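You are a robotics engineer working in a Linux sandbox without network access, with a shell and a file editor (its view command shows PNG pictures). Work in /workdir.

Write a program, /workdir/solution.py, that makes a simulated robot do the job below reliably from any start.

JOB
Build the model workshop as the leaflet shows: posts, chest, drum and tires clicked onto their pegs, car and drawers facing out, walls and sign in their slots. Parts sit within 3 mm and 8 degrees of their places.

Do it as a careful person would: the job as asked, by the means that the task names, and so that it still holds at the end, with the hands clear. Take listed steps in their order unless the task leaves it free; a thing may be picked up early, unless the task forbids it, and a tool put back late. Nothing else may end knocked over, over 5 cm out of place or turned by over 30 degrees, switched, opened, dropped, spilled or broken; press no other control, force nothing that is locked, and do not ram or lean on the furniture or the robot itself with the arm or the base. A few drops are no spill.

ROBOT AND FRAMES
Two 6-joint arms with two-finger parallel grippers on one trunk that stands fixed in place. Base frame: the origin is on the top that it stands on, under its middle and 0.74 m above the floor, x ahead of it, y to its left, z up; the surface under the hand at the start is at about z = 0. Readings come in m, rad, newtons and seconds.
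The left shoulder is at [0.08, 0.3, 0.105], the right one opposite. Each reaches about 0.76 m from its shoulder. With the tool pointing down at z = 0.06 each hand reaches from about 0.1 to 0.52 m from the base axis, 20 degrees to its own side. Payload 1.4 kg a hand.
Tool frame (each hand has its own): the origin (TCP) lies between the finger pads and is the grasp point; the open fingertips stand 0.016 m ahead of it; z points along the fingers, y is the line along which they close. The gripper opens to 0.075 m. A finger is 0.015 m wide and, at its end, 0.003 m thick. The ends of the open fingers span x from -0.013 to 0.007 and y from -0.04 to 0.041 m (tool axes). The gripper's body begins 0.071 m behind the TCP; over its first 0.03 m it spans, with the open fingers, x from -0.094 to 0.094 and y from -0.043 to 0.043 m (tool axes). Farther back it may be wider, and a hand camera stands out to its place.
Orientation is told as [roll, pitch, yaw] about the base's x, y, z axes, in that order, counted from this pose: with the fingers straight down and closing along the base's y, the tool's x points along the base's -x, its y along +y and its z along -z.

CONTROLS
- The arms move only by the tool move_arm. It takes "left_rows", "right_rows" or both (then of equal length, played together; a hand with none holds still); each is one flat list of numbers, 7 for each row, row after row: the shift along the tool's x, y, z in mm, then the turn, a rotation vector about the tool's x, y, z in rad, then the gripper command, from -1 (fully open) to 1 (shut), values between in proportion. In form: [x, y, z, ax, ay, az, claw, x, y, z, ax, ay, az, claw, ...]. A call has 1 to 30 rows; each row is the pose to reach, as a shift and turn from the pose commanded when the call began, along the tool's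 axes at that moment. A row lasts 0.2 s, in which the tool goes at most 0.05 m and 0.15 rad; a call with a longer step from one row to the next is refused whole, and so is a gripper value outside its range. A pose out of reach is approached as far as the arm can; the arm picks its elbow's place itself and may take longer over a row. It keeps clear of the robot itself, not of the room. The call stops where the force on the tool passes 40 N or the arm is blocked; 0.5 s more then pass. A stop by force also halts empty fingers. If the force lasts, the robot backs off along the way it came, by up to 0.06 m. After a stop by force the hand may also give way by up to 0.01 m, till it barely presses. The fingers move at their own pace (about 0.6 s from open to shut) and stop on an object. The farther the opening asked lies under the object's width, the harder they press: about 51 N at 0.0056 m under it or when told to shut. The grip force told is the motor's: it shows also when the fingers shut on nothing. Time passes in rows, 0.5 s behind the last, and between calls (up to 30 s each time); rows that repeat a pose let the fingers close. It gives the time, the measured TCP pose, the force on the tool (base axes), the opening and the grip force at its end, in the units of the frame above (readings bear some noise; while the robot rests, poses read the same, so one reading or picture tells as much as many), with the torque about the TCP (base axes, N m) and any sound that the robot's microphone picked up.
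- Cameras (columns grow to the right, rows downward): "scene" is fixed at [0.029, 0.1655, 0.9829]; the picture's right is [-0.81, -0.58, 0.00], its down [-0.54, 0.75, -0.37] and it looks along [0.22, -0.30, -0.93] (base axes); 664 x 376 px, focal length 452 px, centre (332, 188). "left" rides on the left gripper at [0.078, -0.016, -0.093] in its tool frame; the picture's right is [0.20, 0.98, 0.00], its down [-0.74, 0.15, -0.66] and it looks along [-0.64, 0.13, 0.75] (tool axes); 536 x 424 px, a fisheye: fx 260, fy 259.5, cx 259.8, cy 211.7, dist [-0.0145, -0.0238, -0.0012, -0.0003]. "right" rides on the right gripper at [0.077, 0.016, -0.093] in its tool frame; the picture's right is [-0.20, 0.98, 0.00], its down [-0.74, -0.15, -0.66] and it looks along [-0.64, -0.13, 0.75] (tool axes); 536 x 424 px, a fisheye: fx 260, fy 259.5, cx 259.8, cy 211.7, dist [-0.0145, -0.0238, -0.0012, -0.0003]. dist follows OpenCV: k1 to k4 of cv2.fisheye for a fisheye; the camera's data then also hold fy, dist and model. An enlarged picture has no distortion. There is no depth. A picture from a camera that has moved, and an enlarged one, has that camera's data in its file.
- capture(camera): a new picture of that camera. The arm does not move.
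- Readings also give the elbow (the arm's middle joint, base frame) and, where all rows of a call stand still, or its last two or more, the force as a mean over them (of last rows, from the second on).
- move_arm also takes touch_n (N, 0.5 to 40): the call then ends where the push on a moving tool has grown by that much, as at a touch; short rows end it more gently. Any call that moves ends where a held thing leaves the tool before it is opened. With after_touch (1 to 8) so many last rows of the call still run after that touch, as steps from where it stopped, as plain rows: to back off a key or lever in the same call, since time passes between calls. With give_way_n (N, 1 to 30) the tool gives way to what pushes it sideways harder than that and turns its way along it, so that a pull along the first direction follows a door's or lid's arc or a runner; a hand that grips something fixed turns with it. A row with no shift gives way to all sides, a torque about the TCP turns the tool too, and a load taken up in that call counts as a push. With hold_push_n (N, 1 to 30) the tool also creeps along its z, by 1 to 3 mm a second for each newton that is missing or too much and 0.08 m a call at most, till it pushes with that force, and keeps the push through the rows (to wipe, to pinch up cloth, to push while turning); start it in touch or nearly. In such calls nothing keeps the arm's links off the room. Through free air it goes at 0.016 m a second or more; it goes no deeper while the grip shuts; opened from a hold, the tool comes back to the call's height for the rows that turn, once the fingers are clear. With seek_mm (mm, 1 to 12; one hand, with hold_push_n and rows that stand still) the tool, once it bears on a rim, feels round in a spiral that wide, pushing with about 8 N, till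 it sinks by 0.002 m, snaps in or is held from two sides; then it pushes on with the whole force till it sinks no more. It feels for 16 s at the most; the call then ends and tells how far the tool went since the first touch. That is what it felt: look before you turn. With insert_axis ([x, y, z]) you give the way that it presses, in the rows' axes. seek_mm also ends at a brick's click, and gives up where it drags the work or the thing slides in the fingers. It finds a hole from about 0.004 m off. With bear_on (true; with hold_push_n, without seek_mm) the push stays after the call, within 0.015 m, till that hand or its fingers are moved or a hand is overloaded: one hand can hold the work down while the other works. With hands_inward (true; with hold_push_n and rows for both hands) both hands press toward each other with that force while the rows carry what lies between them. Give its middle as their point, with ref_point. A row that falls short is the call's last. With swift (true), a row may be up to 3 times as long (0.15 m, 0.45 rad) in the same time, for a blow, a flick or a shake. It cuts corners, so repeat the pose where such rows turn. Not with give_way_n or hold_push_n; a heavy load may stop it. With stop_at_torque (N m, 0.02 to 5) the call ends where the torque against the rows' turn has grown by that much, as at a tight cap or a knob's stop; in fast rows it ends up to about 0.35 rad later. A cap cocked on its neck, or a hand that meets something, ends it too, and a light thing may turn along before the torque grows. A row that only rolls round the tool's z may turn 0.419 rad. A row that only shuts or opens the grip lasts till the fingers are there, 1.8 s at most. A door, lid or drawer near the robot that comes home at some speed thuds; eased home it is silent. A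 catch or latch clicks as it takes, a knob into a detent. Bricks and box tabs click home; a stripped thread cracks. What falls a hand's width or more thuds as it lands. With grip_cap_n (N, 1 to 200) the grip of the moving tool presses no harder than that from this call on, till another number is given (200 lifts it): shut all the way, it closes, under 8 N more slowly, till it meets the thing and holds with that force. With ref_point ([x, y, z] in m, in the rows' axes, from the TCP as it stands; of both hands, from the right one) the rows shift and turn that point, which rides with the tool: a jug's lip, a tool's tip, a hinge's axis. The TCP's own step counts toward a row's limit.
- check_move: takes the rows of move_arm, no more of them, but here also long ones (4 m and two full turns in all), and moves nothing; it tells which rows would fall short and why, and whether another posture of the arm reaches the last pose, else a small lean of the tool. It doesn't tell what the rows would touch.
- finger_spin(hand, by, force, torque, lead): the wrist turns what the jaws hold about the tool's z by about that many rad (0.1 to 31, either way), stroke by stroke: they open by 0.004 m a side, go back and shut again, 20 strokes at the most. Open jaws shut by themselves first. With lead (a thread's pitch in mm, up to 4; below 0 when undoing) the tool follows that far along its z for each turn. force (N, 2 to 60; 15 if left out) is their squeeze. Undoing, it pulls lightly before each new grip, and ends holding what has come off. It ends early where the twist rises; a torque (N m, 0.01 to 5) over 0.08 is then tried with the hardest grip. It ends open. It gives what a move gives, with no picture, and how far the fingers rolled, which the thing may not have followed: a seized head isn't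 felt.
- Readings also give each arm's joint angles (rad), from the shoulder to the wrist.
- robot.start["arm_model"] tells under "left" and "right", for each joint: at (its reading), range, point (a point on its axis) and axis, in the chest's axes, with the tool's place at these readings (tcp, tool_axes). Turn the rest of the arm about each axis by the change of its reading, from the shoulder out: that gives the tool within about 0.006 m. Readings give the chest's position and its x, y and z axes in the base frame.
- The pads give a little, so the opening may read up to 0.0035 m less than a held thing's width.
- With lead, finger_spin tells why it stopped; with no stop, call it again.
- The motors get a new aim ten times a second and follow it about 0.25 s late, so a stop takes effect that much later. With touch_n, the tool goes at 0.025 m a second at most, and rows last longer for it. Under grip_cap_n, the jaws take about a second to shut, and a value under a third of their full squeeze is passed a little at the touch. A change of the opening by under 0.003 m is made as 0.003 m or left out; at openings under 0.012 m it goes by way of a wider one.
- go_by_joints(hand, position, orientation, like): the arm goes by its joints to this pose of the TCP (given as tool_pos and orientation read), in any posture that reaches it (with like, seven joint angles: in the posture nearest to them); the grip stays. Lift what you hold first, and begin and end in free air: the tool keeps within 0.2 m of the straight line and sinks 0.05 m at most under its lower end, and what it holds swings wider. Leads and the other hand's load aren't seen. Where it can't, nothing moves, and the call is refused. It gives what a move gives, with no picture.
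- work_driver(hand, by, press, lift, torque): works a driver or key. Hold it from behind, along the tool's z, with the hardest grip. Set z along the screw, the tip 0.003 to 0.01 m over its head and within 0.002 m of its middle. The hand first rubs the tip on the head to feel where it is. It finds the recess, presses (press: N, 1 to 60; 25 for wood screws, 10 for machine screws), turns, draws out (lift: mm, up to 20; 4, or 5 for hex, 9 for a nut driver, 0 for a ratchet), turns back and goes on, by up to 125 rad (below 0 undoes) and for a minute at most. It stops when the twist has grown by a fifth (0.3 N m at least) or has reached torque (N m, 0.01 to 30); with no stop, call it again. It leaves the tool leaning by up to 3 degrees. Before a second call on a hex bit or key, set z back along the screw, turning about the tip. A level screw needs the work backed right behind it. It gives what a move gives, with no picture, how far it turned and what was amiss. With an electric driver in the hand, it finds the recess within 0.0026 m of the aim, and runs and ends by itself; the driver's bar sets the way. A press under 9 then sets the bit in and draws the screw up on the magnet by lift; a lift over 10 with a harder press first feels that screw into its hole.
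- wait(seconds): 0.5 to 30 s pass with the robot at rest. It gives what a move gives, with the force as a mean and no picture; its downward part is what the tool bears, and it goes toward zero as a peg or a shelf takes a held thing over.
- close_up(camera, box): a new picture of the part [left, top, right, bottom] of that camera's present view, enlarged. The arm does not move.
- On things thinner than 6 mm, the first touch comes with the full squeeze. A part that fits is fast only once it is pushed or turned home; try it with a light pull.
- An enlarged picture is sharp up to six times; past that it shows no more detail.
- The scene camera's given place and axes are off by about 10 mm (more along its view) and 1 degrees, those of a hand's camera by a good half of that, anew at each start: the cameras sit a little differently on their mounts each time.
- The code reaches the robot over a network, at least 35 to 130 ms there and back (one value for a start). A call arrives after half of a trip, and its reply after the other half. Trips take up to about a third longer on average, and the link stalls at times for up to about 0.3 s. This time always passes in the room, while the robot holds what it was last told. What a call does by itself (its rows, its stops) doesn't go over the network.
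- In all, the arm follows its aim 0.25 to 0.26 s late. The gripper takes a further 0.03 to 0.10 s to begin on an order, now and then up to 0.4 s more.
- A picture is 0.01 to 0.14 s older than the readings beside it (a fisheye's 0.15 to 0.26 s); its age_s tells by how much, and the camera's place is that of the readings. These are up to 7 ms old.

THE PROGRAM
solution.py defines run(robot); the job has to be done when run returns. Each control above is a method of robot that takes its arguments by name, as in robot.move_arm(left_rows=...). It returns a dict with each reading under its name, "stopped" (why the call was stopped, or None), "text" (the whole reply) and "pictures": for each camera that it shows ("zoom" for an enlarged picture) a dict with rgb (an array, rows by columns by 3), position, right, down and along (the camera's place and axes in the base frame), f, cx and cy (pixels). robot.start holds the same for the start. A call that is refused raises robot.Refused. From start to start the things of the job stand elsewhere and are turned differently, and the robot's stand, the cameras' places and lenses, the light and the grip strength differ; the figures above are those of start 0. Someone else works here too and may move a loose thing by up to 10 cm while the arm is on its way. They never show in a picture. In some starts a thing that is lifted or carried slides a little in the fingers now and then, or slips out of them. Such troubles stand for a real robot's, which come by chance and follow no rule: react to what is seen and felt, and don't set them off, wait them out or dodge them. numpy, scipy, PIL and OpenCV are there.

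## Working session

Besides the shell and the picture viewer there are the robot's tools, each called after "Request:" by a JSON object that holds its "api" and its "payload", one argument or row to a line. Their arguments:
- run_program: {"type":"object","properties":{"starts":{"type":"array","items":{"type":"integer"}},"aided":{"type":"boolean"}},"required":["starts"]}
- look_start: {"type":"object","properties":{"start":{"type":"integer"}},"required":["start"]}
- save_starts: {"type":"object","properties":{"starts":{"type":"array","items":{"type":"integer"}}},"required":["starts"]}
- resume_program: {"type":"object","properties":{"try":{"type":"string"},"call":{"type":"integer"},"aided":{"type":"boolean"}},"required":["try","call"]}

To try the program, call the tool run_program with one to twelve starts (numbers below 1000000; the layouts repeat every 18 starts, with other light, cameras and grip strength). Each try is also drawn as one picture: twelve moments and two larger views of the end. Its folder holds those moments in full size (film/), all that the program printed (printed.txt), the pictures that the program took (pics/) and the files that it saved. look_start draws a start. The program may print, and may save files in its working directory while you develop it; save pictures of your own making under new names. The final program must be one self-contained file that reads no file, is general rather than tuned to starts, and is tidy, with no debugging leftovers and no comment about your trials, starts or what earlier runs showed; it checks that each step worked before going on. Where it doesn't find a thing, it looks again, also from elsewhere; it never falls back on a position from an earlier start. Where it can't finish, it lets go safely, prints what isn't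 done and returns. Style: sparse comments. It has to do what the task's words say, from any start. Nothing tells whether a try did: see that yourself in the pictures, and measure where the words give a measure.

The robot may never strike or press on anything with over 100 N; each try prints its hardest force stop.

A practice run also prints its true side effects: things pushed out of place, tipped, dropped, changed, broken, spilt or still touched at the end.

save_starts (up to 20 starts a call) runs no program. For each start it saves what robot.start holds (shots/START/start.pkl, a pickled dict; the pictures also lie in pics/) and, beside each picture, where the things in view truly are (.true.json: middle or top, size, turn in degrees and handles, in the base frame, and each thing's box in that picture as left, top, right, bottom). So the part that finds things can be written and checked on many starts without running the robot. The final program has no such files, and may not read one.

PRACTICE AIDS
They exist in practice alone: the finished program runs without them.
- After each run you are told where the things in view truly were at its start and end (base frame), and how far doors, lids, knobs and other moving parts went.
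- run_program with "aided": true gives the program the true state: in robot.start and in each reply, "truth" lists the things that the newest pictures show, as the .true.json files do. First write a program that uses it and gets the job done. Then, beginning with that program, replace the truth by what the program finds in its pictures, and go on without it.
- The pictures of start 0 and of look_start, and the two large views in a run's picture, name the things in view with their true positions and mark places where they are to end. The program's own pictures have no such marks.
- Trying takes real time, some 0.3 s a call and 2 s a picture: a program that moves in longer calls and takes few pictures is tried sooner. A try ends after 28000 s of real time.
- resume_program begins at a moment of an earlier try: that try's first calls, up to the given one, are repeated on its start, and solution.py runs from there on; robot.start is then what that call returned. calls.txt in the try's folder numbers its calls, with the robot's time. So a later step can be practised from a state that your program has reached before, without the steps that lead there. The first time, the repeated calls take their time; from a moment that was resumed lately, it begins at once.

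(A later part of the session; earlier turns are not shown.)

```bash
cd /workdir && cat src/c_vision.py src/d_parts.py
```

```text
# ---------------------------------------------------------------- pictures

# Middle hue and half width (degrees), the saturations between which the colour sets in, and their slope away from wood.
HUES = {"yellow": (47, 13, 0.47, 0.62, 0.017), "orange": (21, 10, 0.45, 0.65, -0.02), "red": (357, 14, 0.15, 0.5, 0),
        "blue": (220, 22, 0.15, 0.45, 0), "green": (128, 35, 0.15, 0.45, 0)}


class View:
    """A picture with its lens and the pose of its camera."""

    def __init__(self, picture, T):
        self.rgb = picture["rgb"].astype(np.float32) / 255
        self.f = np.array([picture["f"], picture.get("fy", picture["f"])])
        self.c = np.array([picture["cx"], picture["cy"]])
        self.dist = picture["dist"] if picture.get("model") == "fisheye" else None
        self.size = np.array(self.rgb.shape[1::-1])
        self.T = T
        self.cues = {}

    @property
    def eye(self):
        return self.T[:3, 3]

    def shrunk(self, by):
        small = copy.copy(self)
        small.size = np.int32(self.size / by)
        small.rgb, small.cues = cv2.resize(self.rgb, small.size, interpolation=cv2.INTER_AREA), {}
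        small.f, small.c = np.array([self.f, self.c]) * small.size / self.size
        return small

    def bend(self, a):
        k, b = self.dist, a * a
        return a * (1 + b * (k[0] + b * (k[1] + b * (k[2] + b * k[3]))))

    def project(self, P):
        d = (np.asarray(P) - self.eye) @ self.T[:3, :3]
        if self.dist is None:
            return self.c + self.f * d[..., :2] / np.maximum(d[..., 2:], 1e-4)
        r = np.maximum(norm(d[..., :2]), 1e-9)
        a = np.minimum(np.arctan2(r, d[..., 2]), 1.5)
        return self.c + self.f * d[..., :2] * (self.bend(a) / r)[..., None]

    def rays(self, uv):
        m = (np.asarray(uv, float) - self.c) / self.f
        if self.dist is not None:
            r, grid = np.maximum(norm(m), 1e-9), np.linspace(0, 1.5, 400)
            m = m * (np.tan(np.interp(r, self.bend(grid), grid)) / r)[..., None]
        return unit(np.concatenate([m, np.ones_like(m[..., :1])], -1)) @ self.T[:3, :3].T

    def on_level(self, uv, z):
        D = self.rays(uv)
        return self.eye + D * ((z - self.eye[2]) / np.minimum(D[..., 2], -1e-3))[..., None]

    def shows(self, uv, margin=3):
        ok = ((uv > margin) & (uv < self.size - margin)).all(-1)
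        return ok if self.dist is None else ok & (norm(uv - self.c) < 0.97 * self.f[0] - margin)

    def cue(self, name):
        if name not in self.cues:
            self.cues[name] = self.make_cue(name)
        return self.cues[name]

    def make_cue(self, name):
        if name == "smooth":
            return cv2.GaussianBlur(self.rgb, (0, 0), 0.7)
        if name == "hsv":
            return cv2.cvtColor(self.cue("smooth"), cv2.COLOR_RGB2HSV)
        if name == "any":
            return np.sqrt(self.cue("smooth") + 0.02)
        r, g, b = cv2.split(self.cue("smooth"))
        if name in ("light", "dark"):
            light = np.sqrt((r + g + b) / 3 + 0.02)
            return 2 * light if name == "light" else -2 * light
        if name == "paint":
            return 2 * (np.minimum(r, g) - b) / (np.maximum(r, g) + 0.1)
        hue, sat, val = cv2.split(self.cue("hsv"))
        if name == "rubber":
            around = cv2.medianBlur(np.uint8(cv2.resize(val, (64, 64), interpolation=cv2.INTER_AREA) * 255), 41)
            return ramp(255 * val / (cv2.resize(around, val.shape[::-1]) + 1.0), 0.95, 0.6).astype(np.float32)
        middle, half, lo, hi, slope = HUES[name]
        off = wrap(hue - middle, 360)
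        return np.float32(ramp(np.abs(off), half + 5, half - 2) * ramp(sat + slope * off, lo, hi) * ramp(val, 0.06, 0.14))

    def read(self, name, uv):
        uv = np.asarray(uv, np.float32) - 0.5
        if uv.ndim == 2:
            return self.read(name, uv[:, None] + 0.5)[:, 0]
        return cv2.remap(self.cue(name), uv, None, cv2.INTER_LINEAR, borderMode=cv2.BORDER_REPLICATE)


class Shape:
    """Convex pieces and flat marks."""

    def __init__(self, solids, marks=(), creases=0.3):
        self.solids, self.marks, self.creases = list(solids), list(marks), creases
        self.points = np.vstack([s.points for s in self.solids])
        self.lo, self.hi = self.points.min(0), self.points.max(0)
        self.centre = (self.lo + self.hi) / 2
        self.radius = norm(self.points - self.centre).max()

    def entry(self, T, eye, D, grow=0.0, colour=None):
        eye, D = apply(inv(T), eye), D @ T[:3, :3]
        t = np.full(len(D), np.inf)
        for s in self.solids:
            if colour is None or s.colour == colour:
                to = s.centre - eye
                near = np.flatnonzero(norm(np.cross(D, to)) < (s.radius + 2 * abs(grow)) * norm(D))
                if len(near):
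                    t[near] = np.minimum(t[near], s.entry(eye, D[near], grow))
        return t

    def edges(self, eye):
        """The edges that face the eye, as ends, outward ways, cues, weights and whether they are rims."""
        A, B, O, cue, weight, rim = [], [], [], [], [], []
        for s in self.solids:
            if s.colour is None:
                continue
            front = (s.n @ eye + s.d > 0)[s.sides]
            outline = front[:, 0] != front[:, 1]
            keep = outline | (front[:, 0] & s.sharp & (self.creases > 0))
            A += list(s.ends[keep, 0])
            B += list(s.ends[keep, 1])
            O += list(s.n[s.sides[keep]].sum(1))
            cue += [s.colour if o else "any" for o in outline[keep]]
            weight += [1.0 if o else self.creases for o in outline[keep]]
            rim += list(outline[keep])
        for a, b, away, facing, name, w in self.marks:
            if facing @ unit(eye - a) > 0.08:
                for store, value in zip((A, B, O, cue, weight, rim), (a, b, away, name, w, False)):
                    store.append(value)
        return [np.array(v) for v in (A, B, O, cue, weight, rim)]


class Contour:
    """Points on the visible edges of a shape in one view."""

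    def __init__(self, shape, T, view, blockers=(), spacing=5.0):
        self.view, self.uv = view, ()
        A, B, O, cue, weight, rim = shape.edges(apply(inv(T), view.eye))
        if not len(A):
            return
        step = spacing * max(norm(apply(T, shape.centre) - view.eye), 0.08) / view.f[0]
        length = norm(B - A)
        ends = np.cumsum(length)
        at = np.arange(step / 2, ends[-1], max(step, ends[-1] / 2500))
        e = np.searchsorted(ends, at)
        P = apply(T, B[e] + (A[e] - B[e]) * ((ends[e] - at) / length[e])[:, None])
        uv = view.project(P)
        keep = view.shows(uv) & ((P - view.eye) @ view.T[:3, 2] > 0.01)
        P, uv, e = P[keep], uv[keep], e[keep]
        keep = shape.entry(T, view.eye, P - view.eye, -0.1 * MM) > 0.999
        for other, at_pose, grow in blockers:
            keep[keep] = other.entry(at_pose, view.eye, P[keep] - view.eye, grow) > 1
        P, uv, e = P[keep], uv[keep], e[keep]
        along = view.project(P + unit(B - A)[e] @ T[:3, :3].T * 1e-4) - uv
        n = unit(along[:, ::-1] * [1, -1])
        n *= np.where(((view.project(P + O[e] @ T[:3, :3].T * 1e-4) - uv) * n).sum(1) < 0, -1, 1)[:, None]
        self.cue, self.weight = cue[e].astype("U8"), weight[e] * ramp(norm(along) / 1e-4 * step / spacing, 0, 0.7)
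        beside = view.rays(uv + 2 * n)
        for colour in set(self.cue[rim[e]]):
            inner = np.flatnonzero(rim[e] & (self.cue == colour))
            inner = inner[np.isfinite(shape.entry(T, view.eye, beside[inner], colour=colour))]
            self.cue[inner] = "any"
            self.weight[inner] *= shape.creases
        keep = self.weight > 0.05
        self.cue, self.weight, self.edge = self.cue[keep], self.weight[keep], e[keep]
        self.local, self.uv, self.n = apply(inv(T), P[keep]), uv[keep], n[keep]

    def contrast(self, shifts, gap=1.0):
        """How edge-like the picture is at each point, for each of its shifts."""
        out, at = np.zeros(shifts.shape[:2], np.float32), self.uv[:, None] + shifts
        n, side = self.n[:, None], self.n[:, None, ::-1] * [1, -1]

        def fall(name, i, by):
            return sum(self.view.read(name, at[i] + k * side[i] - by * n[i])
                       - self.view.read(name, at[i] + k * side[i] + by * n[i]) for k in (-1, 1)) / 2

        for name in set(self.cue):
            i = np.flatnonzero(self.cue == name)
            if name == "any":
                out[i] = 1.2 * norm(fall("any", i, gap))
            elif name in HUES:
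                out[i] = 3 * norm(fall("any", i, gap)) * (0.08 + np.clip(1.5 * fall(name, i, gap + 1), 0, 1))
            else:
                out[i] = np.maximum(fall(name, i, gap), 0)
        return out

    def scan(self, reach):
        self.step = max(0.5, reach / 24)
        self.s = np.arange(-int(reach / self.step) - 1, int(reach / self.step) + 2) * self.step
        self.strength = self.contrast(self.s[:, None] * self.n[:, None], max(1.0, self.step))

    def offsets(self, T):
        return ((self.view.project(apply(T, self.local)) - self.uv) * self.n).sum(1)

    def slopes(self, T):
        P = apply(T, self.local)
        uv = self.view.project(P)
        G = np.stack([((self.view.project(P + 1e-5 * e) - uv) * self.n).sum(1) for e in np.eye(3)], 1) / 1e-5
        return np.c_[G, np.cross(P - T[:3, 3], G)]

    def peaks(self, offsets, width):
        """The edge that each point most likely belongs to, and how sure that is."""
        S = self.strength
        top = (S[:, 1:-1] >= S[:, :-2]) & (S[:, 1:-1] > S[:, 2:])
        merit = top * np.sqrt(S[:, 1:-1]) * np.exp(-0.5 * ((self.s[1:-1] - offsets[:, None]) / width) ** 2)
        i, k = np.arange(len(S)), merit.argmax(1) + 1
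        a, b, c = S[i, k - 1], S[i, k], S[i, k + 1]
        fine = np.clip(0.5 * (c - a) / np.maximum(2 * b - a - c, 1e-6), -0.5, 0.5)
        return self.s[k] + fine * self.step, ramp(b, 0.03, 0.15) * (merit.max(1) > 0)


class Fit:
    """A pose with the share of edges that back it, their number, their lead over the rest, and its covariance."""

    def __init__(self, T, share=0.0, count=0.0, cov=None, contours=()):
        self.T, self.share, self.count, self.cov, self.contours = T, share, count, cov, contours
        self.evidence = count * (1 - 0.4 / share) if share > 0 else -50.0


def spread(mm, deg):
    return np.diag(np.r_[np.broadcast_to(mm, 3) * MM, np.broadcast_to(deg, 3) * DEG] ** 2)


def about_point(cov, T, point, axes=np.eye(3)):
    """The covariance of the pose T, from one that holds for turns about a point, along the given axes."""
    A = np.kron(np.eye(2), axes)
    A[:3, 3:] = np.cross(np.eye(3), T[:3, 3] - point).T @ axes
    return A @ cov @ A.T


def sweep(shape, T, cov, view, blockers, reach, count=3):
    """The shifts of the pose, by up to `reach` pixels, at which its edges meet the picture's best."""
    small = view.shrunk(max(reach / 20, 1))
    contour = Contour(shape, T, small, blockers, max(3.0, small.size[0] / 50))
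    if len(contour.uv) < 8:
        return []
    grid = np.stack(np.meshgrid(*[np.linspace(-1, 1, 31)] * 2), -1) * min(reach, 20)
    S = contour.contrast(np.broadcast_to(grid.reshape(-1, 2), (len(contour.uv), 31 * 31, 2)), 1.5)
    merit = cv2.GaussianBlur((contour.weight @ (S / (S + 0.2))).reshape(31, 31), (0, 0), 0.7)
    tops = merit == cv2.dilate(merit, np.ones((5, 5), np.uint8))
    middle = apply(T, contour.local.mean(0))
    J = (small.project(middle + 1e-5 * np.eye(3)) - small.project(middle)).T / 1e-5
    move = cov[:3, :3] @ J.T @ inv(J @ cov[:3, :3] @ J.T)
    return [shift(*(move @ d)) @ T for d in grid[tops][np.argsort(-merit[tops])[:count]]]


def search(contours, T, mean, cov, count):
    """The best few poses within the scanned reach, by mean shift from many starts."""
    J, S = np.vstack([c.slopes(T) for c in contours]), np.vstack([c.strength for c in contours])
    w, s, step = np.concatenate([c.weight for c in contours]), contours[0].s, contours[0].step
    peaks = (S == cv2.dilate(S, np.ones((1, 3), np.uint8))) * S ** 2 / (S ** 2 + 0.02)
    info, off, rows = inv(cov), delta(mean, T), np.arange(len(J))
    JJ = (J[:, :, None] * J[:, None]).reshape(-1, 36)
    C = inv(info + (w @ JJ).reshape(6, 6) / w.sum() / (0.4 * s[-1]) ** 2)
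    D = np.random.default_rng(0).normal(size=(80, 6)) @ np.linalg.cholesky(C).T
    D[0] = 0
    for width in np.geomspace(s[-1] / 4, max(s[-1] / 14, 1.2), 4):
        K = np.exp(-0.5 * ((s[:, None] - s) / width) ** 2)
        mass = peaks @ K + 1e-9
        goal = (peaks * s) @ K / mass
        for _ in range(4):
            k = np.clip(np.rint((D @ J.T - s[0]) / step).astype(int), 0, len(s) - 1)
            pull = w * ramp(mass[rows, k], 0.02, 0.8)
            H, g = (pull @ JJ).reshape(-1, 6, 6), (pull * goal[rows, k]) @ J
            D = np.linalg.solve(H + 8 * width ** 2 * info, (g - 8 * width ** 2 * info @ off)[..., None])[..., 0]
    merit, kept = pull.sum(1) - ((D + off) @ info * (D + off)).sum(1), []
    for d in D[np.argsort(-merit)]:
        if len(kept) < count and all(norm(J @ (d - other)) > 1.5 * width * len(J) ** 0.5 for other in kept):
            kept.append(d)
    return [nudge(T, d) for d in kept]


def likeliest(fits, mean, cov):
    return max(fits, key=lambda f: f.evidence - delta(mean, f.T) @ inv(cov) @ delta(mean, f.T))


def fit(shape, T, cov, views, blockers=(), reach=(12, 5), mean=None, branches=2):
    """Fits the shape's edges to the views, from T, which is known to within cov."""
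    mean, info, r = T if mean is None else mean, inv(cov), reach[0]
    contours = [Contour(shape, T, v, blockers, 7.0 if r > 6 else 4.0) for v in views]
    contours = [c for c in contours if len(c.uv)]
    if sum(len(c.uv) for c in contours) < 8:
        return Fit(T, cov=cov)
    for c in contours:
        c.scan(r)
    if r > 6:
        return likeliest([fit(shape, start, cov, views, blockers, reach[1:], mean, 1)
                          for start in search(contours, T, mean, cov, branches)], mean, cov)
    for width in (r, r / 2, r / 3, r / 4, 1.0):
        H, g = info.copy(), -info @ delta(mean, T)
        for c in contours:
            now = c.offsets(T)
            goal, sure = c.peaks(now, max(width, 1.5))
            c.miss = goal - now
            c.backed = sure * ramp(np.abs(c.miss), 2.2, 1.2)
            w = 0.5 * c.weight * sure / (1 + (c.miss / max(width, 1.0)) ** 2) ** 2
            J = c.slopes(T)
            H += J.T @ (J * w[:, None])
            g += J.T @ (w * c.miss)
        T = nudge(T, np.linalg.solve(H, g))
    if len(reach) > 1:
        return fit(shape, T, cov, views, blockers, reach[1:], mean)
    count = sum(c.weight @ c.backed for c in contours)
    return Fit(T, count / sum(c.weight.sum() for c in contours), count, inv(H), contours)


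# ---------------------------------------------------------------- the kit (mm; z up, the open side toward -y)

BOTH = (-1, 1)
UPRIGHT, ON_SIDE, UPSIDE_DOWN = np.eye(3), about(1, np.pi / 2), about(0, np.pi)
ON_FACE, ON_BACK = about(0, np.pi / 2), about(0, -np.pi / 2)
LEANS = np.arange(0, 360, 6) * DEG


class Kind:
    """What is known of a part beforehand.

    bulk: boxes that cover it. rests: the ways in which it can lie. order: its symmetry about z (0 if round).
    pinches: where it can be held, as point, closing axis, width, depth past the point, and cost.
    sink: how far it goes down into its seat."""

    def __init__(self, name, shape, bulk, pinches=(), rests=(UPRIGHT,), order=1, colour=None, sink=7):
        self.name, self.shape, self.rests, self.order, self.colour = name, shape, rests, order, colour
        self.sink, self.rise = sink * MM, max(sink + 9, 22) * MM
        self.blocks = [Block(*extents) for extents in bulk]
        self.skin = np.vstack([b.skin(0.014) for b in self.blocks])
        self.turns = pose(about(2, np.arange(order or 24) * 2 * np.pi / (order or 24)))
        grasps, self.widths, self.costs = [], [], []
        for (point, axis, width, depth, cost), sign in itertools.product(pinches, BOTH):
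            across = turn(np.cross(EY, axis) * np.pi / 2) @ pose(about(2, (sign < 0) * np.pi) @ about(1, LEANS))
            G = shift(*np.multiply(point, MM)) @ across @ shift(-MM, 0, (depth - 16) * MM)
            balls = np.vstack([hand_balls(hand, (width + 1.6) * MM) for hand in HANDS])
            gap = np.min([s.gap(apply_all(G, balls[:, :3])) for s in shape.solids], 0) - 1.4 * balls[:, 3]
            grasps.append(G)
            self.widths.append(width * MM)
            self.costs.append(np.where(gap.min(1) > 0, cost, np.inf))
        self.grasps, self.widths, self.costs = np.array(grasps), np.array(self.widths), np.array(self.costs)

    def resting(self, R, xy, level=TABLE):
        """The pose in which it lies on a level, turned by R, with its middle over xy."""
        low = (self.shape.points @ np.swapaxes(R, -1, -2))[..., 2].min(-1)
        p = np.asarray(xy)[..., :2] - (R @ self.shape.centre)[..., :2]
        return pose(R, np.concatenate([p, np.broadcast_to(level - low, p.shape[:-1])[..., None]], -1))

    def levelled(self, T):
        """The nearest turn in which it can rest."""
        ups = (np.array(self.rests)[:, 2] @ self.turns[:, :3, :3]).reshape(-1, 3)
        return swing(T[:3, :3] @ ups[(ups @ T[2, :3]).argmax()], EZ) @ T[:3, :3]


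def hole(r, z, facing, at=(0, 0)):
    return patch(ring(r, z, at, 16), facing, "dark")


def on_faces(x, z, cue, sides=range(4), y=2.5, faces=BOTH):
    """Sides of a rectangle (bottom, right, top, left) that is drawn on a plate's faces."""
    corners = rect(x, z, 0)[:, [0, 2, 1]]
    return [patch(corners + s * y * EY, s * EY, cue)[k] for s in faces for k in sides]


def slab_kind():
    marks = patch(rect(100, (68.5, 73.5), 0), EZ, "dark") + patch(rect(120, 80, 0), EZ, "any")
    for s in BOTH:
        marks += patch(rect((s * 107.45, s * 112.5), 56, 0), EZ, "dark")
    for x, y in (((-98.2, -96.4), (-67, 57)), ((21.4, 23.2), (-67, 57)), ((-97, 22), (55.9, 57.7)),
                 ((-97, 22), (-68.1, -66.3))):
        marks += [m for m in patch(rect(x, y, 0), EZ, "paint", 0.7) if norm(m[1] - m[0]) > 0.01]
    for x in -104.8 + 13.97 * np.arange(15):
        marks += patch([(x, -78, 0), (x + 7.2, -78, 0), (x + 13.9, -71.4, 0), (x + 6.7, -71.4, 0)], EZ, "paint", 0.7)
    return Kind("slab", Shape([box(120, 80, (-17, 0))], marks), [(120, 80, (-17, 0))])


def post_kind():
    solids = [lathe([(9.4, 0), (9.4, 7.6), (8.7, 8.3)], "yellow"), lathe([(2.85, 25), (2.85, 43), (1.9, 44)], "any"),
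              lathe([(6.3, 8.3), (7, 9), (7, 24.2), (6.2, 25)], "yellow")]
    pinches = [((0, 0, 18), EY, 14, 6, 0), ((0, 0, 21), EY, 14, 5.5, 0.2)]
    bulk = [(9.4, 9.4, (0, 8.3)), (7, 7, (8.3, 25)), (3, 3, (25, 44))]
    return Kind("post", Shape(solids, hole(3.1, 0, -EZ)), bulk, pinches, (UPRIGHT, about(1, 98 * DEG)), 0, "yellow")


def drum_kind():
    solids = [lathe([(7.85, 0), (7.85, 21.8)], "orange"), lathe([(8.2, 21.8), (8.2, 23)], "orange")]
    solids += [lathe([(7.8, z - 0.6), (8.2, z), (7.8, z + 0.6)], "any") for z in (8, 15)]
    pinches = [((0, 0, 15), EY, 16, 6, 0)]
    return Kind("drum", Shape(solids, hole(3.05, 0, -EZ)), [(8, 8, (0, 23))], pinches,
                (UPRIGHT, ON_SIDE, UPSIDE_DOWN), 0, "orange")


def tires_kind():
    solids = [lathe([(8.5, 0), (9.45, 0.95), (9.45, 21.2), (8.5, 22.2)], "dark")]
    marks = hole(5, 22.2, EZ) + patch(ring(4.1, 22.2, n=16), EZ, "light") + hole(3.05, 0, -EZ)
    return Kind("tires", Shape(solids, marks), [(9.5, 9.5, (0, 22))], [((0, 0, 14), EY, 19, 6, 0)],
                (UPRIGHT, ON_SIDE, UPSIDE_DOWN), 0, "rubber")


def chest_kind():
    marks = hole(2.05, 0, -EZ, (-10, 0)) + hole(2.05, 0, -EZ, (10, 0)) + patch(rect(16, 7.2, 28), EZ, "dark")
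    marks += on_faces(16, (5.3, 6.5), "dark", (0, 2), 7.7)
    pinches = [((0, 0, 19), EY, 15.4, 7, 0), ((0, 0, 18), EX, 33.6, 5.5, 0.2), ((0, 0, 14), EZ, 28, 5.5, 0.4)]
    rests = (UPRIGHT, ON_FACE, ON_BACK, UPSIDE_DOWN, ON_SIDE, ON_SIDE.T)
    return Kind("chest", Shape([box(16.8, 7.7, (0, 27.3), "red")], marks), [(17, 8, (0, 28))], pinches, rests, 1, "red")


def deck_kind():
    solids, marks = [box(24.7, 58, (0, 8.7), "any"), box(11, 56, (8.6, 8.8), "blue")], []
    for s in BOTH:
        solids += [box((s * 24.5, s * 51), 8, (0, 8.5), "blue"), box((s * 22.6, s * 24.9), 58, (8.7, 11.5), "yellow"),
                   box(22.4, (s * 56, s * 58), (8.7, 14.5), "yellow")]
        marks += hole(3.5, 8.5, EZ, (s * 43, 0)) + hole(3.5, 0, -EZ, (s * 43, 0))
    pinches = [((0, s * y, 7), EX, 49.6, 5, cost) for s in BOTH for y, cost in ((18, 0), (32, 0.8))]
    bulk = [(25, 58, (0, 11)), (51, 8, (0, 9))] + [(23, (s * 55, s * 58), (0, 15)) for s in BOTH]
    return Kind("deck", Shape(solids, marks), bulk, pinches, order=2, colour="blue", sink=19)


def car_kind():
    def mirrored(points):
        return [(s * x, y, z) for x, y, z in points for s in BOTH]

    body = [(16.8, -52.5, 8.5), (16.8, -52.5, 13.5), (4, -52.5, 15), (19.2, -37.5, 5), (19.2, -37.5, 17),
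            (18.2, -45.5, 5.5), (17.9, -46.5, 16.5), (4, -47.5, 18.3), (4, -19.5, 19.7), (18.9, -19.5, 18),
            (19.2, 36.5, 5), (19.2, 36.5, 17.7), (4, 36.5, 19.7), (17.2, 52.5, 7.8), (17.2, 52.5, 15.2),
            (4, 52.5, 16.7), (18.2, 46.5, 5.5), (4, 47.5, 19)]
    cabin = [(16.7, -18.5, 18.2), (16.7, 35.5, 18.2), (14.2, -5, 28), (14.2, 19.5, 28)]
    solids = [Solid(mirrored(body), "green"), Solid(mirrored(cabin)), box(19, 35, (0, 4))]
    marks = []
    for s in BOTH:
        marks += patch([(s, -19.5, 20.4), (s, -48.4, 18.5), (s * 4.5, -48.4, 18.5), (s * 4.5, -19.5, 20.4)], EZ, "light")
        marks += patch([(s * 17.2, -17, 18.9), (s * 17.2, 33.6, 18.9), (s * 14.9, 18.7, 27.3), (s * 14.9, -3.8, 27.3)],
                       unit(s * EX + 0.3 * EZ), "dark")
    for low, high in (((15.6, -16, 20), (14.3, -4.7, 28.3)), ((15.2, 33.8, 19.2), (12.6, 20.4, 28.1))):
        a, b, c, d = mirrored([low, high])
        marks += patch([a, b, d, c], unit(np.sign(low[1]) * EY + 1.3 * EZ), "dark")
    pinches = [((0, y, 14), EX, 38.5, 5.5, abs(y) / 40) for y in (0, -16, 16)]
    return Kind("car", Shape(solids, marks, 0), [(20, 52.5, (0, 20)), (17, (-18, 35), (20, 29))], pinches, colour="green")


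def plate_pinches(points, depth, lever):
    return [((s * x, 0, z), EY, 5, depth, (x / lever) ** 2) for x, z in points for s in BOTH if x or s > 0]


def long_wall_kind():
    marks = on_faces(34, (0, 62), "any", (1, 2, 3))
    for s in BOTH:
        marks += on_faces((s * 51.1, s * 97.1), (33, 64), "light")
        marks += on_faces((s * 34, s * 112.5), (20.1, 23.3), "light", (0, 2))
    shape = Shape([box(112.5, 2.5, (0, 80), "any"), box(99.5, 2.3, (-9.5, 0))], marks)
    pinches = plate_pinches(((0, 68), (25, 68), (50, 68), (75, 68), (98, 66)), 12, 55)
    return Kind("long wall", shape, [(112.5, 2.5, (-9.5, 80))], pinches, order=2, sink=9.5)


def side_wall_kind():
    solids = [box(68, 2.5, (0, 67.8), "any"), box(55, 2.3, (-9.5, 0))]
    for end, notch, lead in ((-68, -56.75, -59.75), (68, -51.3, -48.3)):
        outline = ((end, 67.8), (end, 80), (lead, 80), (notch, 77), (notch, 67.8))
        solids.append(Solid([(x, s * 2.6, z) for x, z in outline for s in BOTH], "light"))
    marks = on_faces(27.4, (27.5, 54.4), "light") + on_faces(68, (17.1, 19.8), "light", (0, 2))
    pinches = plate_pinches(((0, 68), (18, 68), (36, 68), (55, 58), (55, 20)), 12, 45)
    return Kind("side wall", Shape(solids, marks, 0), [(68, 2.5, (-9.5, 80))], pinches, sink=9.5)


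def sign_kind():
    solids = [box(117, 2.3, (0, 27.6), "blue")] + [box((s * 117, s * 122), 6, (0, 28), "light") for s in BOTH]
    bulk = [(117, 2.5, (0, 28))] + [((s * 117, s * 122), 6, (0, 28)) for s in BOTH]
    pinches = plate_pinches(((0, 22), (25, 22), (50, 22), (80, 22)), 7, 50)
    return Kind("sign", Shape(solids), bulk, pinches, order=2, colour="blue", sink=12)


SLAB, POST, DRUM, TIRES, CHEST = slab_kind(), post_kind(), drum_kind(), tires_kind(), chest_kind()
DECK, CAR, LONG_WALL, SIDE_WALL, SIGN = deck_kind(), car_kind(), long_wall_kind(), side_wall_kind(), sign_kind()


def seat(x, y, z=0, yaw=0):
    return pose(about(2, yaw * DEG), np.array([x, y, z]) * MM)


# The leaflet's steps: each part with its place on the slab.
STEPS = [(POST, seat(-81, 2)), (POST, seat(5, 2)), (DECK, seat(-38, 2, 25)), (CAR, seat(-38, 2, 33.7)),
         (CHEST, seat(62, 48)), (TIRES, seat(52, -44)), (DRUM, seat(82, 0)), (LONG_WALL, seat(0, 71)),
         (SIDE_WALL, seat(-110, 0, 0, 90)), (SIDE_WALL, seat(110, 0, 0, 90)), (SIGN, seat(0, -54, 68))]
```

```bash
cd /workdir && cat src/e_motion.py src/f_calib.py src/g_cell.py
```

```text
# ---------------------------------------------------------------- moving and looking

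def camera_pose(picture):
    U, _, V = np.linalg.svd(np.array([picture["right"], picture["down"], picture["along"]]).T)
    return pose(U @ V, picture["position"])


class Arm:
    """One arm. Its poses are true ones: the readings, corrected by the calibration."""

    def __init__(self, cell, hand):
        self.cell, self.robot, self.hand = cell, cell.robot, hand
        self.offsets, self.drift = np.zeros(6), np.eye(4)
        self.opening, self.held, self.index = OPEN, None, None
        self.read(self.robot.start)
        picture = self.robot.start["pictures"][hand]
        self.mount = self.given_mount = inv(self.reading) @ camera_pose(picture)
        self.lens, self.home = View(picture, np.eye(4)), self.q

    def read(self, reply):
        roll, pitch, yaw = reply[self.hand + "_orientation"]
        self.reading = pose(about(2, yaw) @ about(1, pitch) @ about(0, roll) @ DOWN, reply[self.hand + "_tool_pos"])
        self.width = reply[self.hand + "_width"]
        self.force = np.array(reply[self.hand + "_contact_force"])

    @property
    def q(self):
        return inverse(self.hand, self.reading) + self.offsets

    @property
    def T(self):
        return self.forward(self.q)

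    def chain(self, Q):
        T, joints = chain(self.hand, Q)
        return self.drift @ T, apply(self.drift, joints)

    def forward(self, Q):
        return self.chain(Q)[0]

    def inverse(self, T):
        return inverse(self.hand, inv(self.drift) @ T)

    def room(self, Q):
        """How far the joints stay from their limits."""
        return np.minimum(Q - self.offsets - Q_LOW, Q_HIGH - Q + self.offsets).min(-1)

    def gaps(self, Q, opening=None, load=None, blocks=None):
        """The least distance of the arm, and of the load's points (tool frame), from what is in the way."""
        balls = hand_balls(self.hand, self.opening if opening is None else opening)
        if load is not None:
            balls = np.vstack([balls, np.c_[load, np.zeros(len(load))]])
        T, joints = self.chain(Q)
        links, radii = arm_balls(joints)
        P = np.concatenate([apply_all(T, balls[:, :3]), links], 1)
        blocks = self.cell.blocks(self) if blocks is None else blocks
        tips = np.r_[balls[:, 2] > 0, np.zeros(len(radii))]
        return least_gap(P, np.r_[balls[:, 3], radii], blocks, TABLE - 8 * MM * tips)

    def load(self):
        return None if self.held is None else apply(self.held.local, self.held.kind.skin)

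    def blocks(self, q=None, opening=None):
        """This arm as it stands in the other's way."""
        T, joints = self.chain(self.q if q is None else q)
        half, s = (opening or self.opening) / 2 / MM, side(self.hand)
        out = [Block(*extents, T) for extents in (
            ((-28, 7), half + 9, (-13, 16)), ((-60, 7), half + 20, (-42, -13)), ((-94, 7), half + 23, (-66, -42)),
            ((-96, 8), 46, (-200, -62)), ((8, 105), (-2 * s, 35 * s), (-131, -90)))]
        for a, b, half in zip(joints, joints[1:], (45, 60, 40, 40)):
            out.append(Block(half, half, (-35, norm(b - a) / MM + 35), pose(swing(EZ, b - a), a)))
        return out

    def play(self, poses, **options):
        """One call through these true poses."""
        claw = float(np.clip(1 - 2 * self.opening / OPEN, -1, 1))
        told = forward(self.hand, self.inverse(np.array(poses)) - self.offsets)
        rows = [[*(D[:3, 3] / MM), *rotvec(D[:3, :3]), claw] for D in inv(self.reading) @ told]
        return self.call(rows, **options)

    def call(self, rows, **options):
        reply = self.robot.move_arm(**{self.hand + "_rows": [float(v) for v in np.ravel(rows)]}, **options)
        self.cell.hear(reply)
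        return reply

    def follow(self, path):
        """Goes along joint waypoints, easing in and out of each call."""
        Q = np.vstack([between(a, b, 0.01)[1:] for a, b in zip(path, path[1:])])
        while len(Q):
            Q = np.vstack([between(self.q, Q[0], 0.01), Q[1:]])
            T = self.forward(Q)
            turns = np.arccos(np.clip(((T[1:, :3, :3] * T[:-1, :3, :3]).sum((1, 2)) - 1) / 2, -1, 1))
            cost = np.maximum.reduce([norm(np.diff(T[:, :3, 3], axis=0)) / 0.035, turns / 0.12,
                                      np.abs(np.diff(Q, axis=0)).max(1) / 0.13])
            s = np.r_[0, np.cumsum(cost + 1e-9)]
            last = np.searchsorted(s, 23, "right") - 1
            n = int(s[last]) + 3
            speed = np.minimum(np.minimum(np.arange(1, n + 1), np.arange(n, 0, -1)), 2.5)
            at = np.cumsum(speed) / speed.sum() * s[last]
            rows = np.stack([np.interp(at, s, column) for column in Q.T], 1)
            reply = self.play(self.forward(np.vstack([rows, rows[-1]])))
            if reply["stopped"] or norm(self.T[:3, 3] - T[last, :3, 3]) > 0.02:
                raise Trouble(f"the {self.hand} arm was held up on its way")
            Q = Q[last + 1:]

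    def travel(self, q, margin=0.018):
        blocks, load = self.cell.blocks(self), self.load()
        path = route(self.q, q, lambda Q: self.gaps(Q, load=load, blocks=blocks), margin, self.cell.rng)
        if path is None:
            raise Trouble(f"no free way for the {self.hand} arm")
        self.follow(path)

    def slide(self, T, step=0.012, rest=1, **options):
        """Goes straight to the pose."""
        start = self.T
        d = delta(start, T)
        n = int(min(max(norm(d[:3]) / step, norm(d[3:]) / 0.08), 26)) + 1
        reply = self.play([nudge(start, d * min(k / n, 1)) for k in range(1, n + rest + 1)], **options)
        if reply["stopped"] and not options:
            raise Trouble(f"the {self.hand} hand ran into something")
        return reply

    def settle(self, T, point=(0, 0, 0), tolerance=0.5 * MM, tries=4):
        """Corrects the pose till it is right at a point of the tool's frame."""
        for _ in range(tries):
            now = self.T
            if norm(apply(now, point) - apply(T, point)) < tolerance and norm(delta(now, T)[3:]) < 8 * tolerance:
                return
            self.slide(T)

    def grip(self, opening, rows=4):
        self.opening = opening
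        return self.play([self.T] * rows)

    def view(self, points=None, least=90):
        """A new picture from the hand, enlarged on these points."""
        if points is None:
            picture = self.robot.capture(camera=self.hand)["pictures"][self.hand]
        else:
            uv = self.lens.project(apply(inv(self.T @ self.mount), points))
            lo, hi = np.clip(uv.min(0), 0, self.lens.size), np.clip(uv.max(0), 0, self.lens.size)
            half = np.clip((hi - lo).max(), least, 330) / 2
            middle = np.clip((lo + hi) / 2, half + [35, 0], self.lens.size - half - [50, 0])
            frame = [int(round(v)) for v in np.r_[middle - half, middle + half]]
            picture = self.robot.close_up(camera=self.hand, box=frame)["pictures"]["zoom"]
        q = inverse(self.hand, camera_pose(picture) @ inv(self.given_mount))
        view = View(picture, self.forward(q + self.offsets) @ self.mount)
        view.arm, view.q, view.width = self, q, self.width
        return view

    def vantages(self, target, distance, cost, count=1, margin=0.025, owner=None, blocks=None):
        """Joint angles from which the camera has a free view of the target, cheapest first.

        cost takes the camera poses and the joint angles."""
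        rng, n = self.cell.rng, 5000
        R = about(2, rng.uniform(-np.pi, np.pi, n)) @ about(1, rng.uniform(-0.7, 0.6, n))
        R = R @ about(0, rng.uniform(-0.7, 0.7, n)) @ DOWN
        up = rng.uniform(0.15, 0.5, n)
        sight = np.c_[np.zeros(n), -np.sin(up), np.cos(up)] * rng.uniform(*distance, (n, 1))
        T = pose(R, target - (R @ apply(self.mount, sight)[..., None])[..., 0])
        Q = self.inverse(T)
        ok = self.room(Q) > 0.03
        Q, eyes = Q[ok], T[ok] @ self.mount
        order = np.argsort(cost(eyes, Q))
        blocks = self.cell.blocks(self) if blocks is None else blocks
        screens = [b for b in blocks if b.owner != "unknown" and b.gap(target) > 2 * MM
                   and (owner is None or b.owner is not owner)]
        found = []
        for batch in np.array_split(order, len(order) // 60 + 1):
            if len(found) >= count or not len(batch):
                break
            line = target + (eyes[batch, None, :3, 3] - target) * np.linspace(0.04, 0.8, 40)[:, None]
            clear = least_gap(line, np.zeros(40), screens, -1) > 3 * MM
            found += list(Q[batch][clear & (self.gaps(Q[batch], load=self.load(), blocks=blocks) > margin)])
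        return np.array(found[:count]).reshape(-1, 6)

    def effort(self, Q):
        return np.abs(Q - self.q).max(-1)


# ---------------------------------------------------------------- calibration

SLAB_TOP = 0.0185
PLAY = np.array([0.08, 0.07, 0.07, 0.17, 0.15, 0.1]) * DEG


def flatten(view, middle, half, z, pixel):
    """Where the cells of a square grid on the level z lie in the picture, and which of them it shows."""
    steps = (np.arange(2 * int(half / pixel) + 1) - int(half / pixel)) * pixel
    x, y = np.meshgrid(middle[0] + steps, middle[1] + steps)
    P = np.stack([x, y, np.full_like(x, z)], -1)
    uv = view.project(P)
    return P, uv, view.shows(uv) & ((P - view.eye) @ view.T[:3, 2] > 0.02)


def slab_guesses(view):
    """Poses of the pale rectangles of the slab's size that stand out most."""
    pixel = 4 * MM
    P, uv, shown = flatten(view, (0.3, 0), 0.42, SLAB_TOP, pixel)
    pale = np.sqrt(view.read("smooth", uv).min(-1))
    pale = np.where(shown, pale, np.median(pale[shown])).astype(np.float32)
    x, y = np.meshgrid(*[np.arange(-42, 43) * pixel] * 2)
    found = []
    for yaw in np.arange(0, 180, 5) * DEG:
        edge = np.maximum(np.abs(x * np.cos(yaw) + y * np.sin(yaw)) - 0.12, np.abs(y * np.cos(yaw) - x * np.sin(yaw)) - 0.08)
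        inner, outer = edge < 0, (edge > 0) & (edge < 0.02)
        contrast = cv2.filter2D(pale, -1, np.float32(inner / inner.sum() - outer / outer.sum()))
        for i, j in np.argwhere(contrast == cv2.dilate(contrast, np.ones((25, 25), np.uint8))):
            found.append((contrast[i, j], yaw, P[i, j]))
    kept = []
    for _, yaw, p in sorted(found, key=lambda f: -f[0]):
        if len(kept) < 3 and all(norm(p - other) > 0.06 for _, other in kept):
            kept.append((yaw, p))
    return [pose(about(2, yaw + flip), p) for yaw, p in kept for flip in (0, np.pi)]


def twists(arm, Q, point):
    """How a frame at the point, riding on the tool, moves with each joint."""
    D = (arm.forward(Q[..., None, :] + 1e-6 * np.eye(6)) @ inv(arm.forward(Q))[..., None, :, :] - np.eye(4)) / 1e-6
    turns = np.stack([D[..., 2, 1], D[..., 0, 2], D[..., 1, 0]], -1)
    return np.swapaxes(np.concatenate([(D @ np.r_[point, 1])[..., :3], turns], -1), -1, -2)


class Calibration:
    """Each arm's joint offsets, camera mount and drift, from sightings of the slab and of the fingers."""

    PRIOR = np.tile(np.r_[np.array([1.2, 0.7, 0.7, 3, 2.5, 2.5]) * DEG, [5 * MM] * 3, [0.5 * DEG] * 3,
                          [0.03] * 3, np.array([0.6, 0.5, 0.1]) * DEG], 2)

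    def __init__(self, arms):
        self.arms, self.sights, self.fingers, self.moves = arms, [], [], []
        self.x, self.slab = np.zeros(36), None

    def add_slab(self, view, found):
        J = twists(view.arm, view.q, found.T[:3, 3]) * PLAY
        weight = inv(np.linalg.cholesky(found.cov + J @ J.T + spread(0.15, 0.05)))
        self.sights.append((view.arm, view.q, inv(view.T) @ found.T, weight))
        best = self.solve(self.moves)
        if best[0] > 25 + 8 * len(self.sights):
            for k in set(range(1, len(self.sights))) - set(self.moves):
                other = self.solve(self.moves + [k])
                best = min(best, (other[0] + 30, *other[1:]), key=lambda s: s[0])
        self.adopt(*best)

    def add_fingers(self, arm, mount):
        self.fingers.append((arm, mount))
        self.adopt(*self.solve(self.moves))

    def part(self, x, arm):
        x = x[18 * HANDS.index(arm.hand):]
        return x[:6], nudge(arm.given_mount, x[6:12]), nudge(np.eye(4), x[12:18])

    def solve(self, moves):
        """`moves` lists the sightings before which the slab was moved."""
        epochs = np.searchsorted(sorted(moves), np.arange(len(self.sights)), "right")

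        def tool(x, arm, q):
            offsets, _, drift = self.part(x, arm)
            return drift @ forward(arm.hand, q + offsets)

        def seen(x, k):
            arm, q, X, _ = self.sights[k]
            return tool(x, arm, q) @ self.part(x, arm)[1] @ X

        firsts = [seen(self.x, k) for k in [0] + sorted(moves)]
        firsts = [pose(about(2, heading(T[:, 0])), (*T[:2, 3], SLAB_TOP)) for T in firsts]

        def misses(x):
            slabs = x[36:].reshape(-1, 6)
            out = [x[:36] / self.PRIOR, (slabs[:, 2:5] / [0.7 * MM, 0.25 * DEG, 0.25 * DEG]).ravel()]
            for arm in self.arms:
                off = (tool(x, arm, arm.home) - forward(arm.hand, arm.home))[:3, 3]
                out.append(off / [2.5 * MM, 2.5 * MM, 1.5 * MM])
            for k, e in enumerate(epochs):
                out.append(self.sights[k][3] @ delta(nudge(firsts[e], slabs[e]), seen(x, k)))
            for arm, mount in self.fingers:
                off = delta(np.eye(4), mount @ inv(self.part(x, arm)[1]))
                out.append(off / np.repeat([0.25 * MM, 0.4 * DEG], 3))
            return np.concatenate(out)

        s = least_squares(misses, np.r_[self.x, np.zeros(6 * len(firsts))], x_scale=0.01, ftol=1e-3, max_nfev=12)
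        last = np.r_[:36, len(s.x) - 6:len(s.x)]
        return 2 * s.cost, moves, s.x[:36], nudge(firsts[-1], s.x[-6:]), inv(s.jac.T @ s.jac)[np.ix_(last, last)]

    def adopt(self, misfit, moves, x, slab, cov):
        self.misfit, self.moves, self.x, self.slab, self.cov = misfit, moves, x, slab, cov
        for arm in self.arms:
            arm.offsets, arm.mount, arm.drift = self.part(x, arm)

    def doubt(self, arm, Q):
        """The covariance of the slab's pose as it would be seen from these joint angles."""
        T = arm.forward(Q)
        R, lever = T[:, :3, :3], self.slab[:3, 3] - (T @ arm.mount)[:, :3, 3]
        J = np.zeros((len(Q), 6, 42))
        k = 18 * HANDS.index(arm.hand)
        J[:, :, k:k + 6] = twists(arm, Q, self.slab[:3, 3])
        J[:, :3, k + 6:k + 9] = J[:, 3:, k + 9:k + 12] = R
        J[:, :3, k + 9:k + 12] = np.cross(R, lever[..., None], axis=1)
        J[:, :, k + 12:k + 18] = np.eye(6)
        J[:, :3, k + 15:k + 18] = np.cross(np.eye(3), self.slab[:3, 3]).T
        J[:, :, 36:] = -np.eye(6)
        return J @ self.cov @ np.swapaxes(J, 1, 2) + spread(0.6, 0.17)


# ---------------------------------------------------------------- the table and what is on it

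PARK = np.array([-0.5, -0.5, 1.85, 1.35, 1.57, 0])
STANDS = [Block(46, 46, (0, 55)), Block((-300, 32), 32, (0, 1200))]
STANDS += [Block((10, 110), (y - 48, y + 48), (0, 130)) for y in (-300, 300)]
PEGS = np.array([(-81, 2), (5, 2), (82, 0), (52, -44), (52, 48), (72, 48)]) * MM
FINGER_SHAPE = Shape([Solid(FINGER[FINGER[:, 2] >= -8 * MM] / MM), Solid(FINGER[FINGER[:, 2] <= -8 * MM] / MM)])
BODY_SHAPE = Shape([box((-96, 8), 64, (-90, -58))])


def hand_screens(view, grow=1.5 * MM):
    """The parts of its own hand that hide things from the view."""
    T, out = view.T @ inv(view.arm.mount), shift(0, view.width / 2, 0)
    return [(FINGER_SHAPE, T @ out, grow), (FINGER_SHAPE, T @ MIRROR @ out, grow), (BODY_SHAPE, T, grow)]


def furniture(W):
    """The rack, the leaflet stands and the other kit's mat, which stand together; W is the long wall's place."""
    leaflet, backs = W @ shift(0.146, 0, 0) @ turn(EY * 29 * DEG), W @ shift(0.152, 0, 0) @ turn(EY * 8 * DEG)
    return [Block(71, (-158, 23), (0, 16), W), Block((0, 200), (-620, -188), (0, 310), leaflet),
            Block((0, 200), (-172, 700), (0, 275), backs), Block((0, 200), (-1100, -630), (0, 275), backs),
            Block((-170, 150), (72, 700), (0, 42), W)]


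class Thing:
    """A part. It lies on the table, or rides on its parent: the slab or an arm."""

    def __init__(self, kind, T):
        self.kind, self.local, self.parent, self.seat = kind, T, None, None

    @property
    def T(self):
        return self.local if self.parent is None else self.parent.T @ self.local

    def put(self, T, parent=None):
        self.parent, self.local = parent, T if parent is None else inv(parent.T) @ T

    @property
    def middle(self):
        return apply(self.T, self.kind.shape.centre)

    def blocks(self, T=None):
        T = self.T if T is None else T
        return [Block(*b.extents, T, self) for b in self.kind.blocks]


class Cell:
    def __init__(self, robot):
        self.robot, self.rng = robot, np.random.default_rng(1)
        self.arms = [Arm(self, hand) for hand in HANDS]
        self.calibration = Calibration(self.arms)
        self.things = []
        self.fixed = [Block(1000, 1000, (0, 85), owner="unknown"), Block((470, 1000), 1000, (0, 280), owner="unknown")]

    def hear(self, reply):
        for arm in self.arms:
            arm.read(reply)

    def other(self, arm):
        return self.arms[arm is self.arms[0]]

    def blocks(self, arm):
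        out = STANDS + self.fixed + self.other(arm).blocks()
        return out + [b for t in self.things if t is not arm.held for b in t.blocks()]

    def level(self, P):
        """The height of what bears a thing at these places."""
        z = np.zeros(np.shape(P)[:-1])
        for T, x, y, top in ((self.rack, (-145, 135), (-650, 37), TABLE), (self.rack, 71, (-158, 23), 0.016),
                             (self.slab.T, 120, 80, SLAB_TOP)):
            z = np.where(Block(x, y, 500, T).gap(P) < 0, top, z)
        return z

    def even(self, P, size):
        return np.ptp(self.level(np.asarray(P)[..., None, :] + ring(size, 0, n=8)), axis=-1) == 0

    def free_spots(self, thing, blocks, count=12):
        """Resting poses at well-spread free places on the table and the slab."""
        kind, size = thing.kind, min(thing.kind.shape.radius, 0.05)
        if kind in (LONG_WALL, SIDE_WALL):
            return []
        P = np.array(list(itertools.product(np.arange(0.16, 0.48, 0.01), np.arange(-0.42, 0.25, 0.01), [0])))
        P[:, 2] = self.level(P)
        on_slab = apply(inv(self.slab.T), P)[:, :2]
        roomy = (np.abs(on_slab) < np.array([0.104, 0.066]) - size).all(1) & (cdist(on_slab, PEGS).min(1) > size + 4 * MM)
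        P = P[np.where(P[:, 2] > TABLE, roomy & (size < 0.03), self.even(P, size + 4 * MM))]
        room = np.min([np.where(b.hi[2] > P[:, 2] + 3 * MM, b.gap(P + 0.01 * EZ), 1) for b in blocks], 0) - size
        P, merit = P[room > 0.012], np.minimum(room[room > 0.012], 0.07)
        rests = [R for R in kind.rests if R is UPRIGHT or R[2] @ thing.T[2, :3] > 0.9 or thing.T[2, 2] < -0.5]
        poses = [np.zeros((0, 4, 4))]
        for _ in range(min(count, len(P))):
            p = P[merit.argmax()]
            merit = np.minimum(merit, 0.5 * norm(P - p))
            for R in rests if p[2] < SLAB_TOP else [UPRIGHT]:
                T = kind.resting(about(2, np.arange(0, 360, 15) * DEG) @ R, p, p[2])
                higher = [b for b in blocks if b.hi[2] > p[2] + 3 * MM]
                poses.append(T[least_gap(apply_all(T, kind.skin), np.zeros(len(kind.skin)), higher, -1) > 0.012])
        return np.concatenate(poses)

    def park(self, arm):
        if np.abs(arm.q - PARK - arm.offsets).max() > 0.1:
            arm.travel(PARK + arm.offsets)

    def rise(self):
        for arm in self.arms:
            arm.slide(nudge(arm.T, np.array([-0.01, 0, 0.03, 0, -0.05, 0])))
            arm.slide(nudge(arm.T, np.array([-0.04, 0, 0.04, 0, -0.2, 0])))

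    def seek_slab(self, arm, view):
        screens = hand_screens(view, 5 * MM)
        fits = [fit(SLAB.shape, T, spread((12, 12, 10), 3), [view], screens, (30, 20, 10, 5, 3)) for T in slab_guesses(view)]
        return max(fits, key=lambda f: f.share * (f.count > 100))

    def sight_slab(self, arm):
        """Adds the slab, as seen from where the arm is, to the calibration."""
        known = self.calibration.slab
        view = arm.view(None if known is None else apply(known, SLAB.shape.points))
        found = Fit(None)
        if known is not None:
            doubt = self.calibration.doubt(arm, arm.q[None])[0] + spread(3, 0.5)
            found = fit(SLAB.shape, known, doubt, [view], hand_screens(view, 5 * MM), (30, 15, 5, 3))
        if found.share < 0.7:
            view = view if known is None else arm.view()
            found = self.seek_slab(arm, view)
        if found.share < 0.7 or found.count < 100:
            return False
        self.calibration.add_slab(view, found)
        return True

    def calibrate(self, arm, count):
        """Looks at the slab from the poses that tell most about the arm."""
        self.park(self.other(arm))
        cal, seen = self.calibration, 0
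        for attempt in range(count + 8):
            if cal.slab is None:
                middle = np.array([0.3, 0.02, 0]) + min(attempt, 2) * self.rng.uniform(-0.04, 0.04, 3) * [1, 1, 0]
                Q = arm.vantages(middle, (0.25, 0.32), lambda E, Q: self.rng.random(len(Q)) * attempt * 0.1 + norm(E[:, :2, 3] - middle[:2]))
            else:
                def cost(E, Q):
                    low = unit(E[:, :3, 3] - cal.slab[:3, 3])[:, 2] < 0.6
                    return 0.8 * arm.effort(Q) + 20 * low - np.linalg.slogdet(cal.doubt(arm, Q))[1] + 20 * (arm.effort(Q) < 0.3)
                Q = arm.vantages(cal.slab[:3, 3], (0.17, 0.33), cost)
            if len(Q):
                arm.travel(Q[0])
                seen += self.sight_slab(arm)
            if seen == count:
                return
        if seen < 3:
            raise Trouble("the slab was not found")
```

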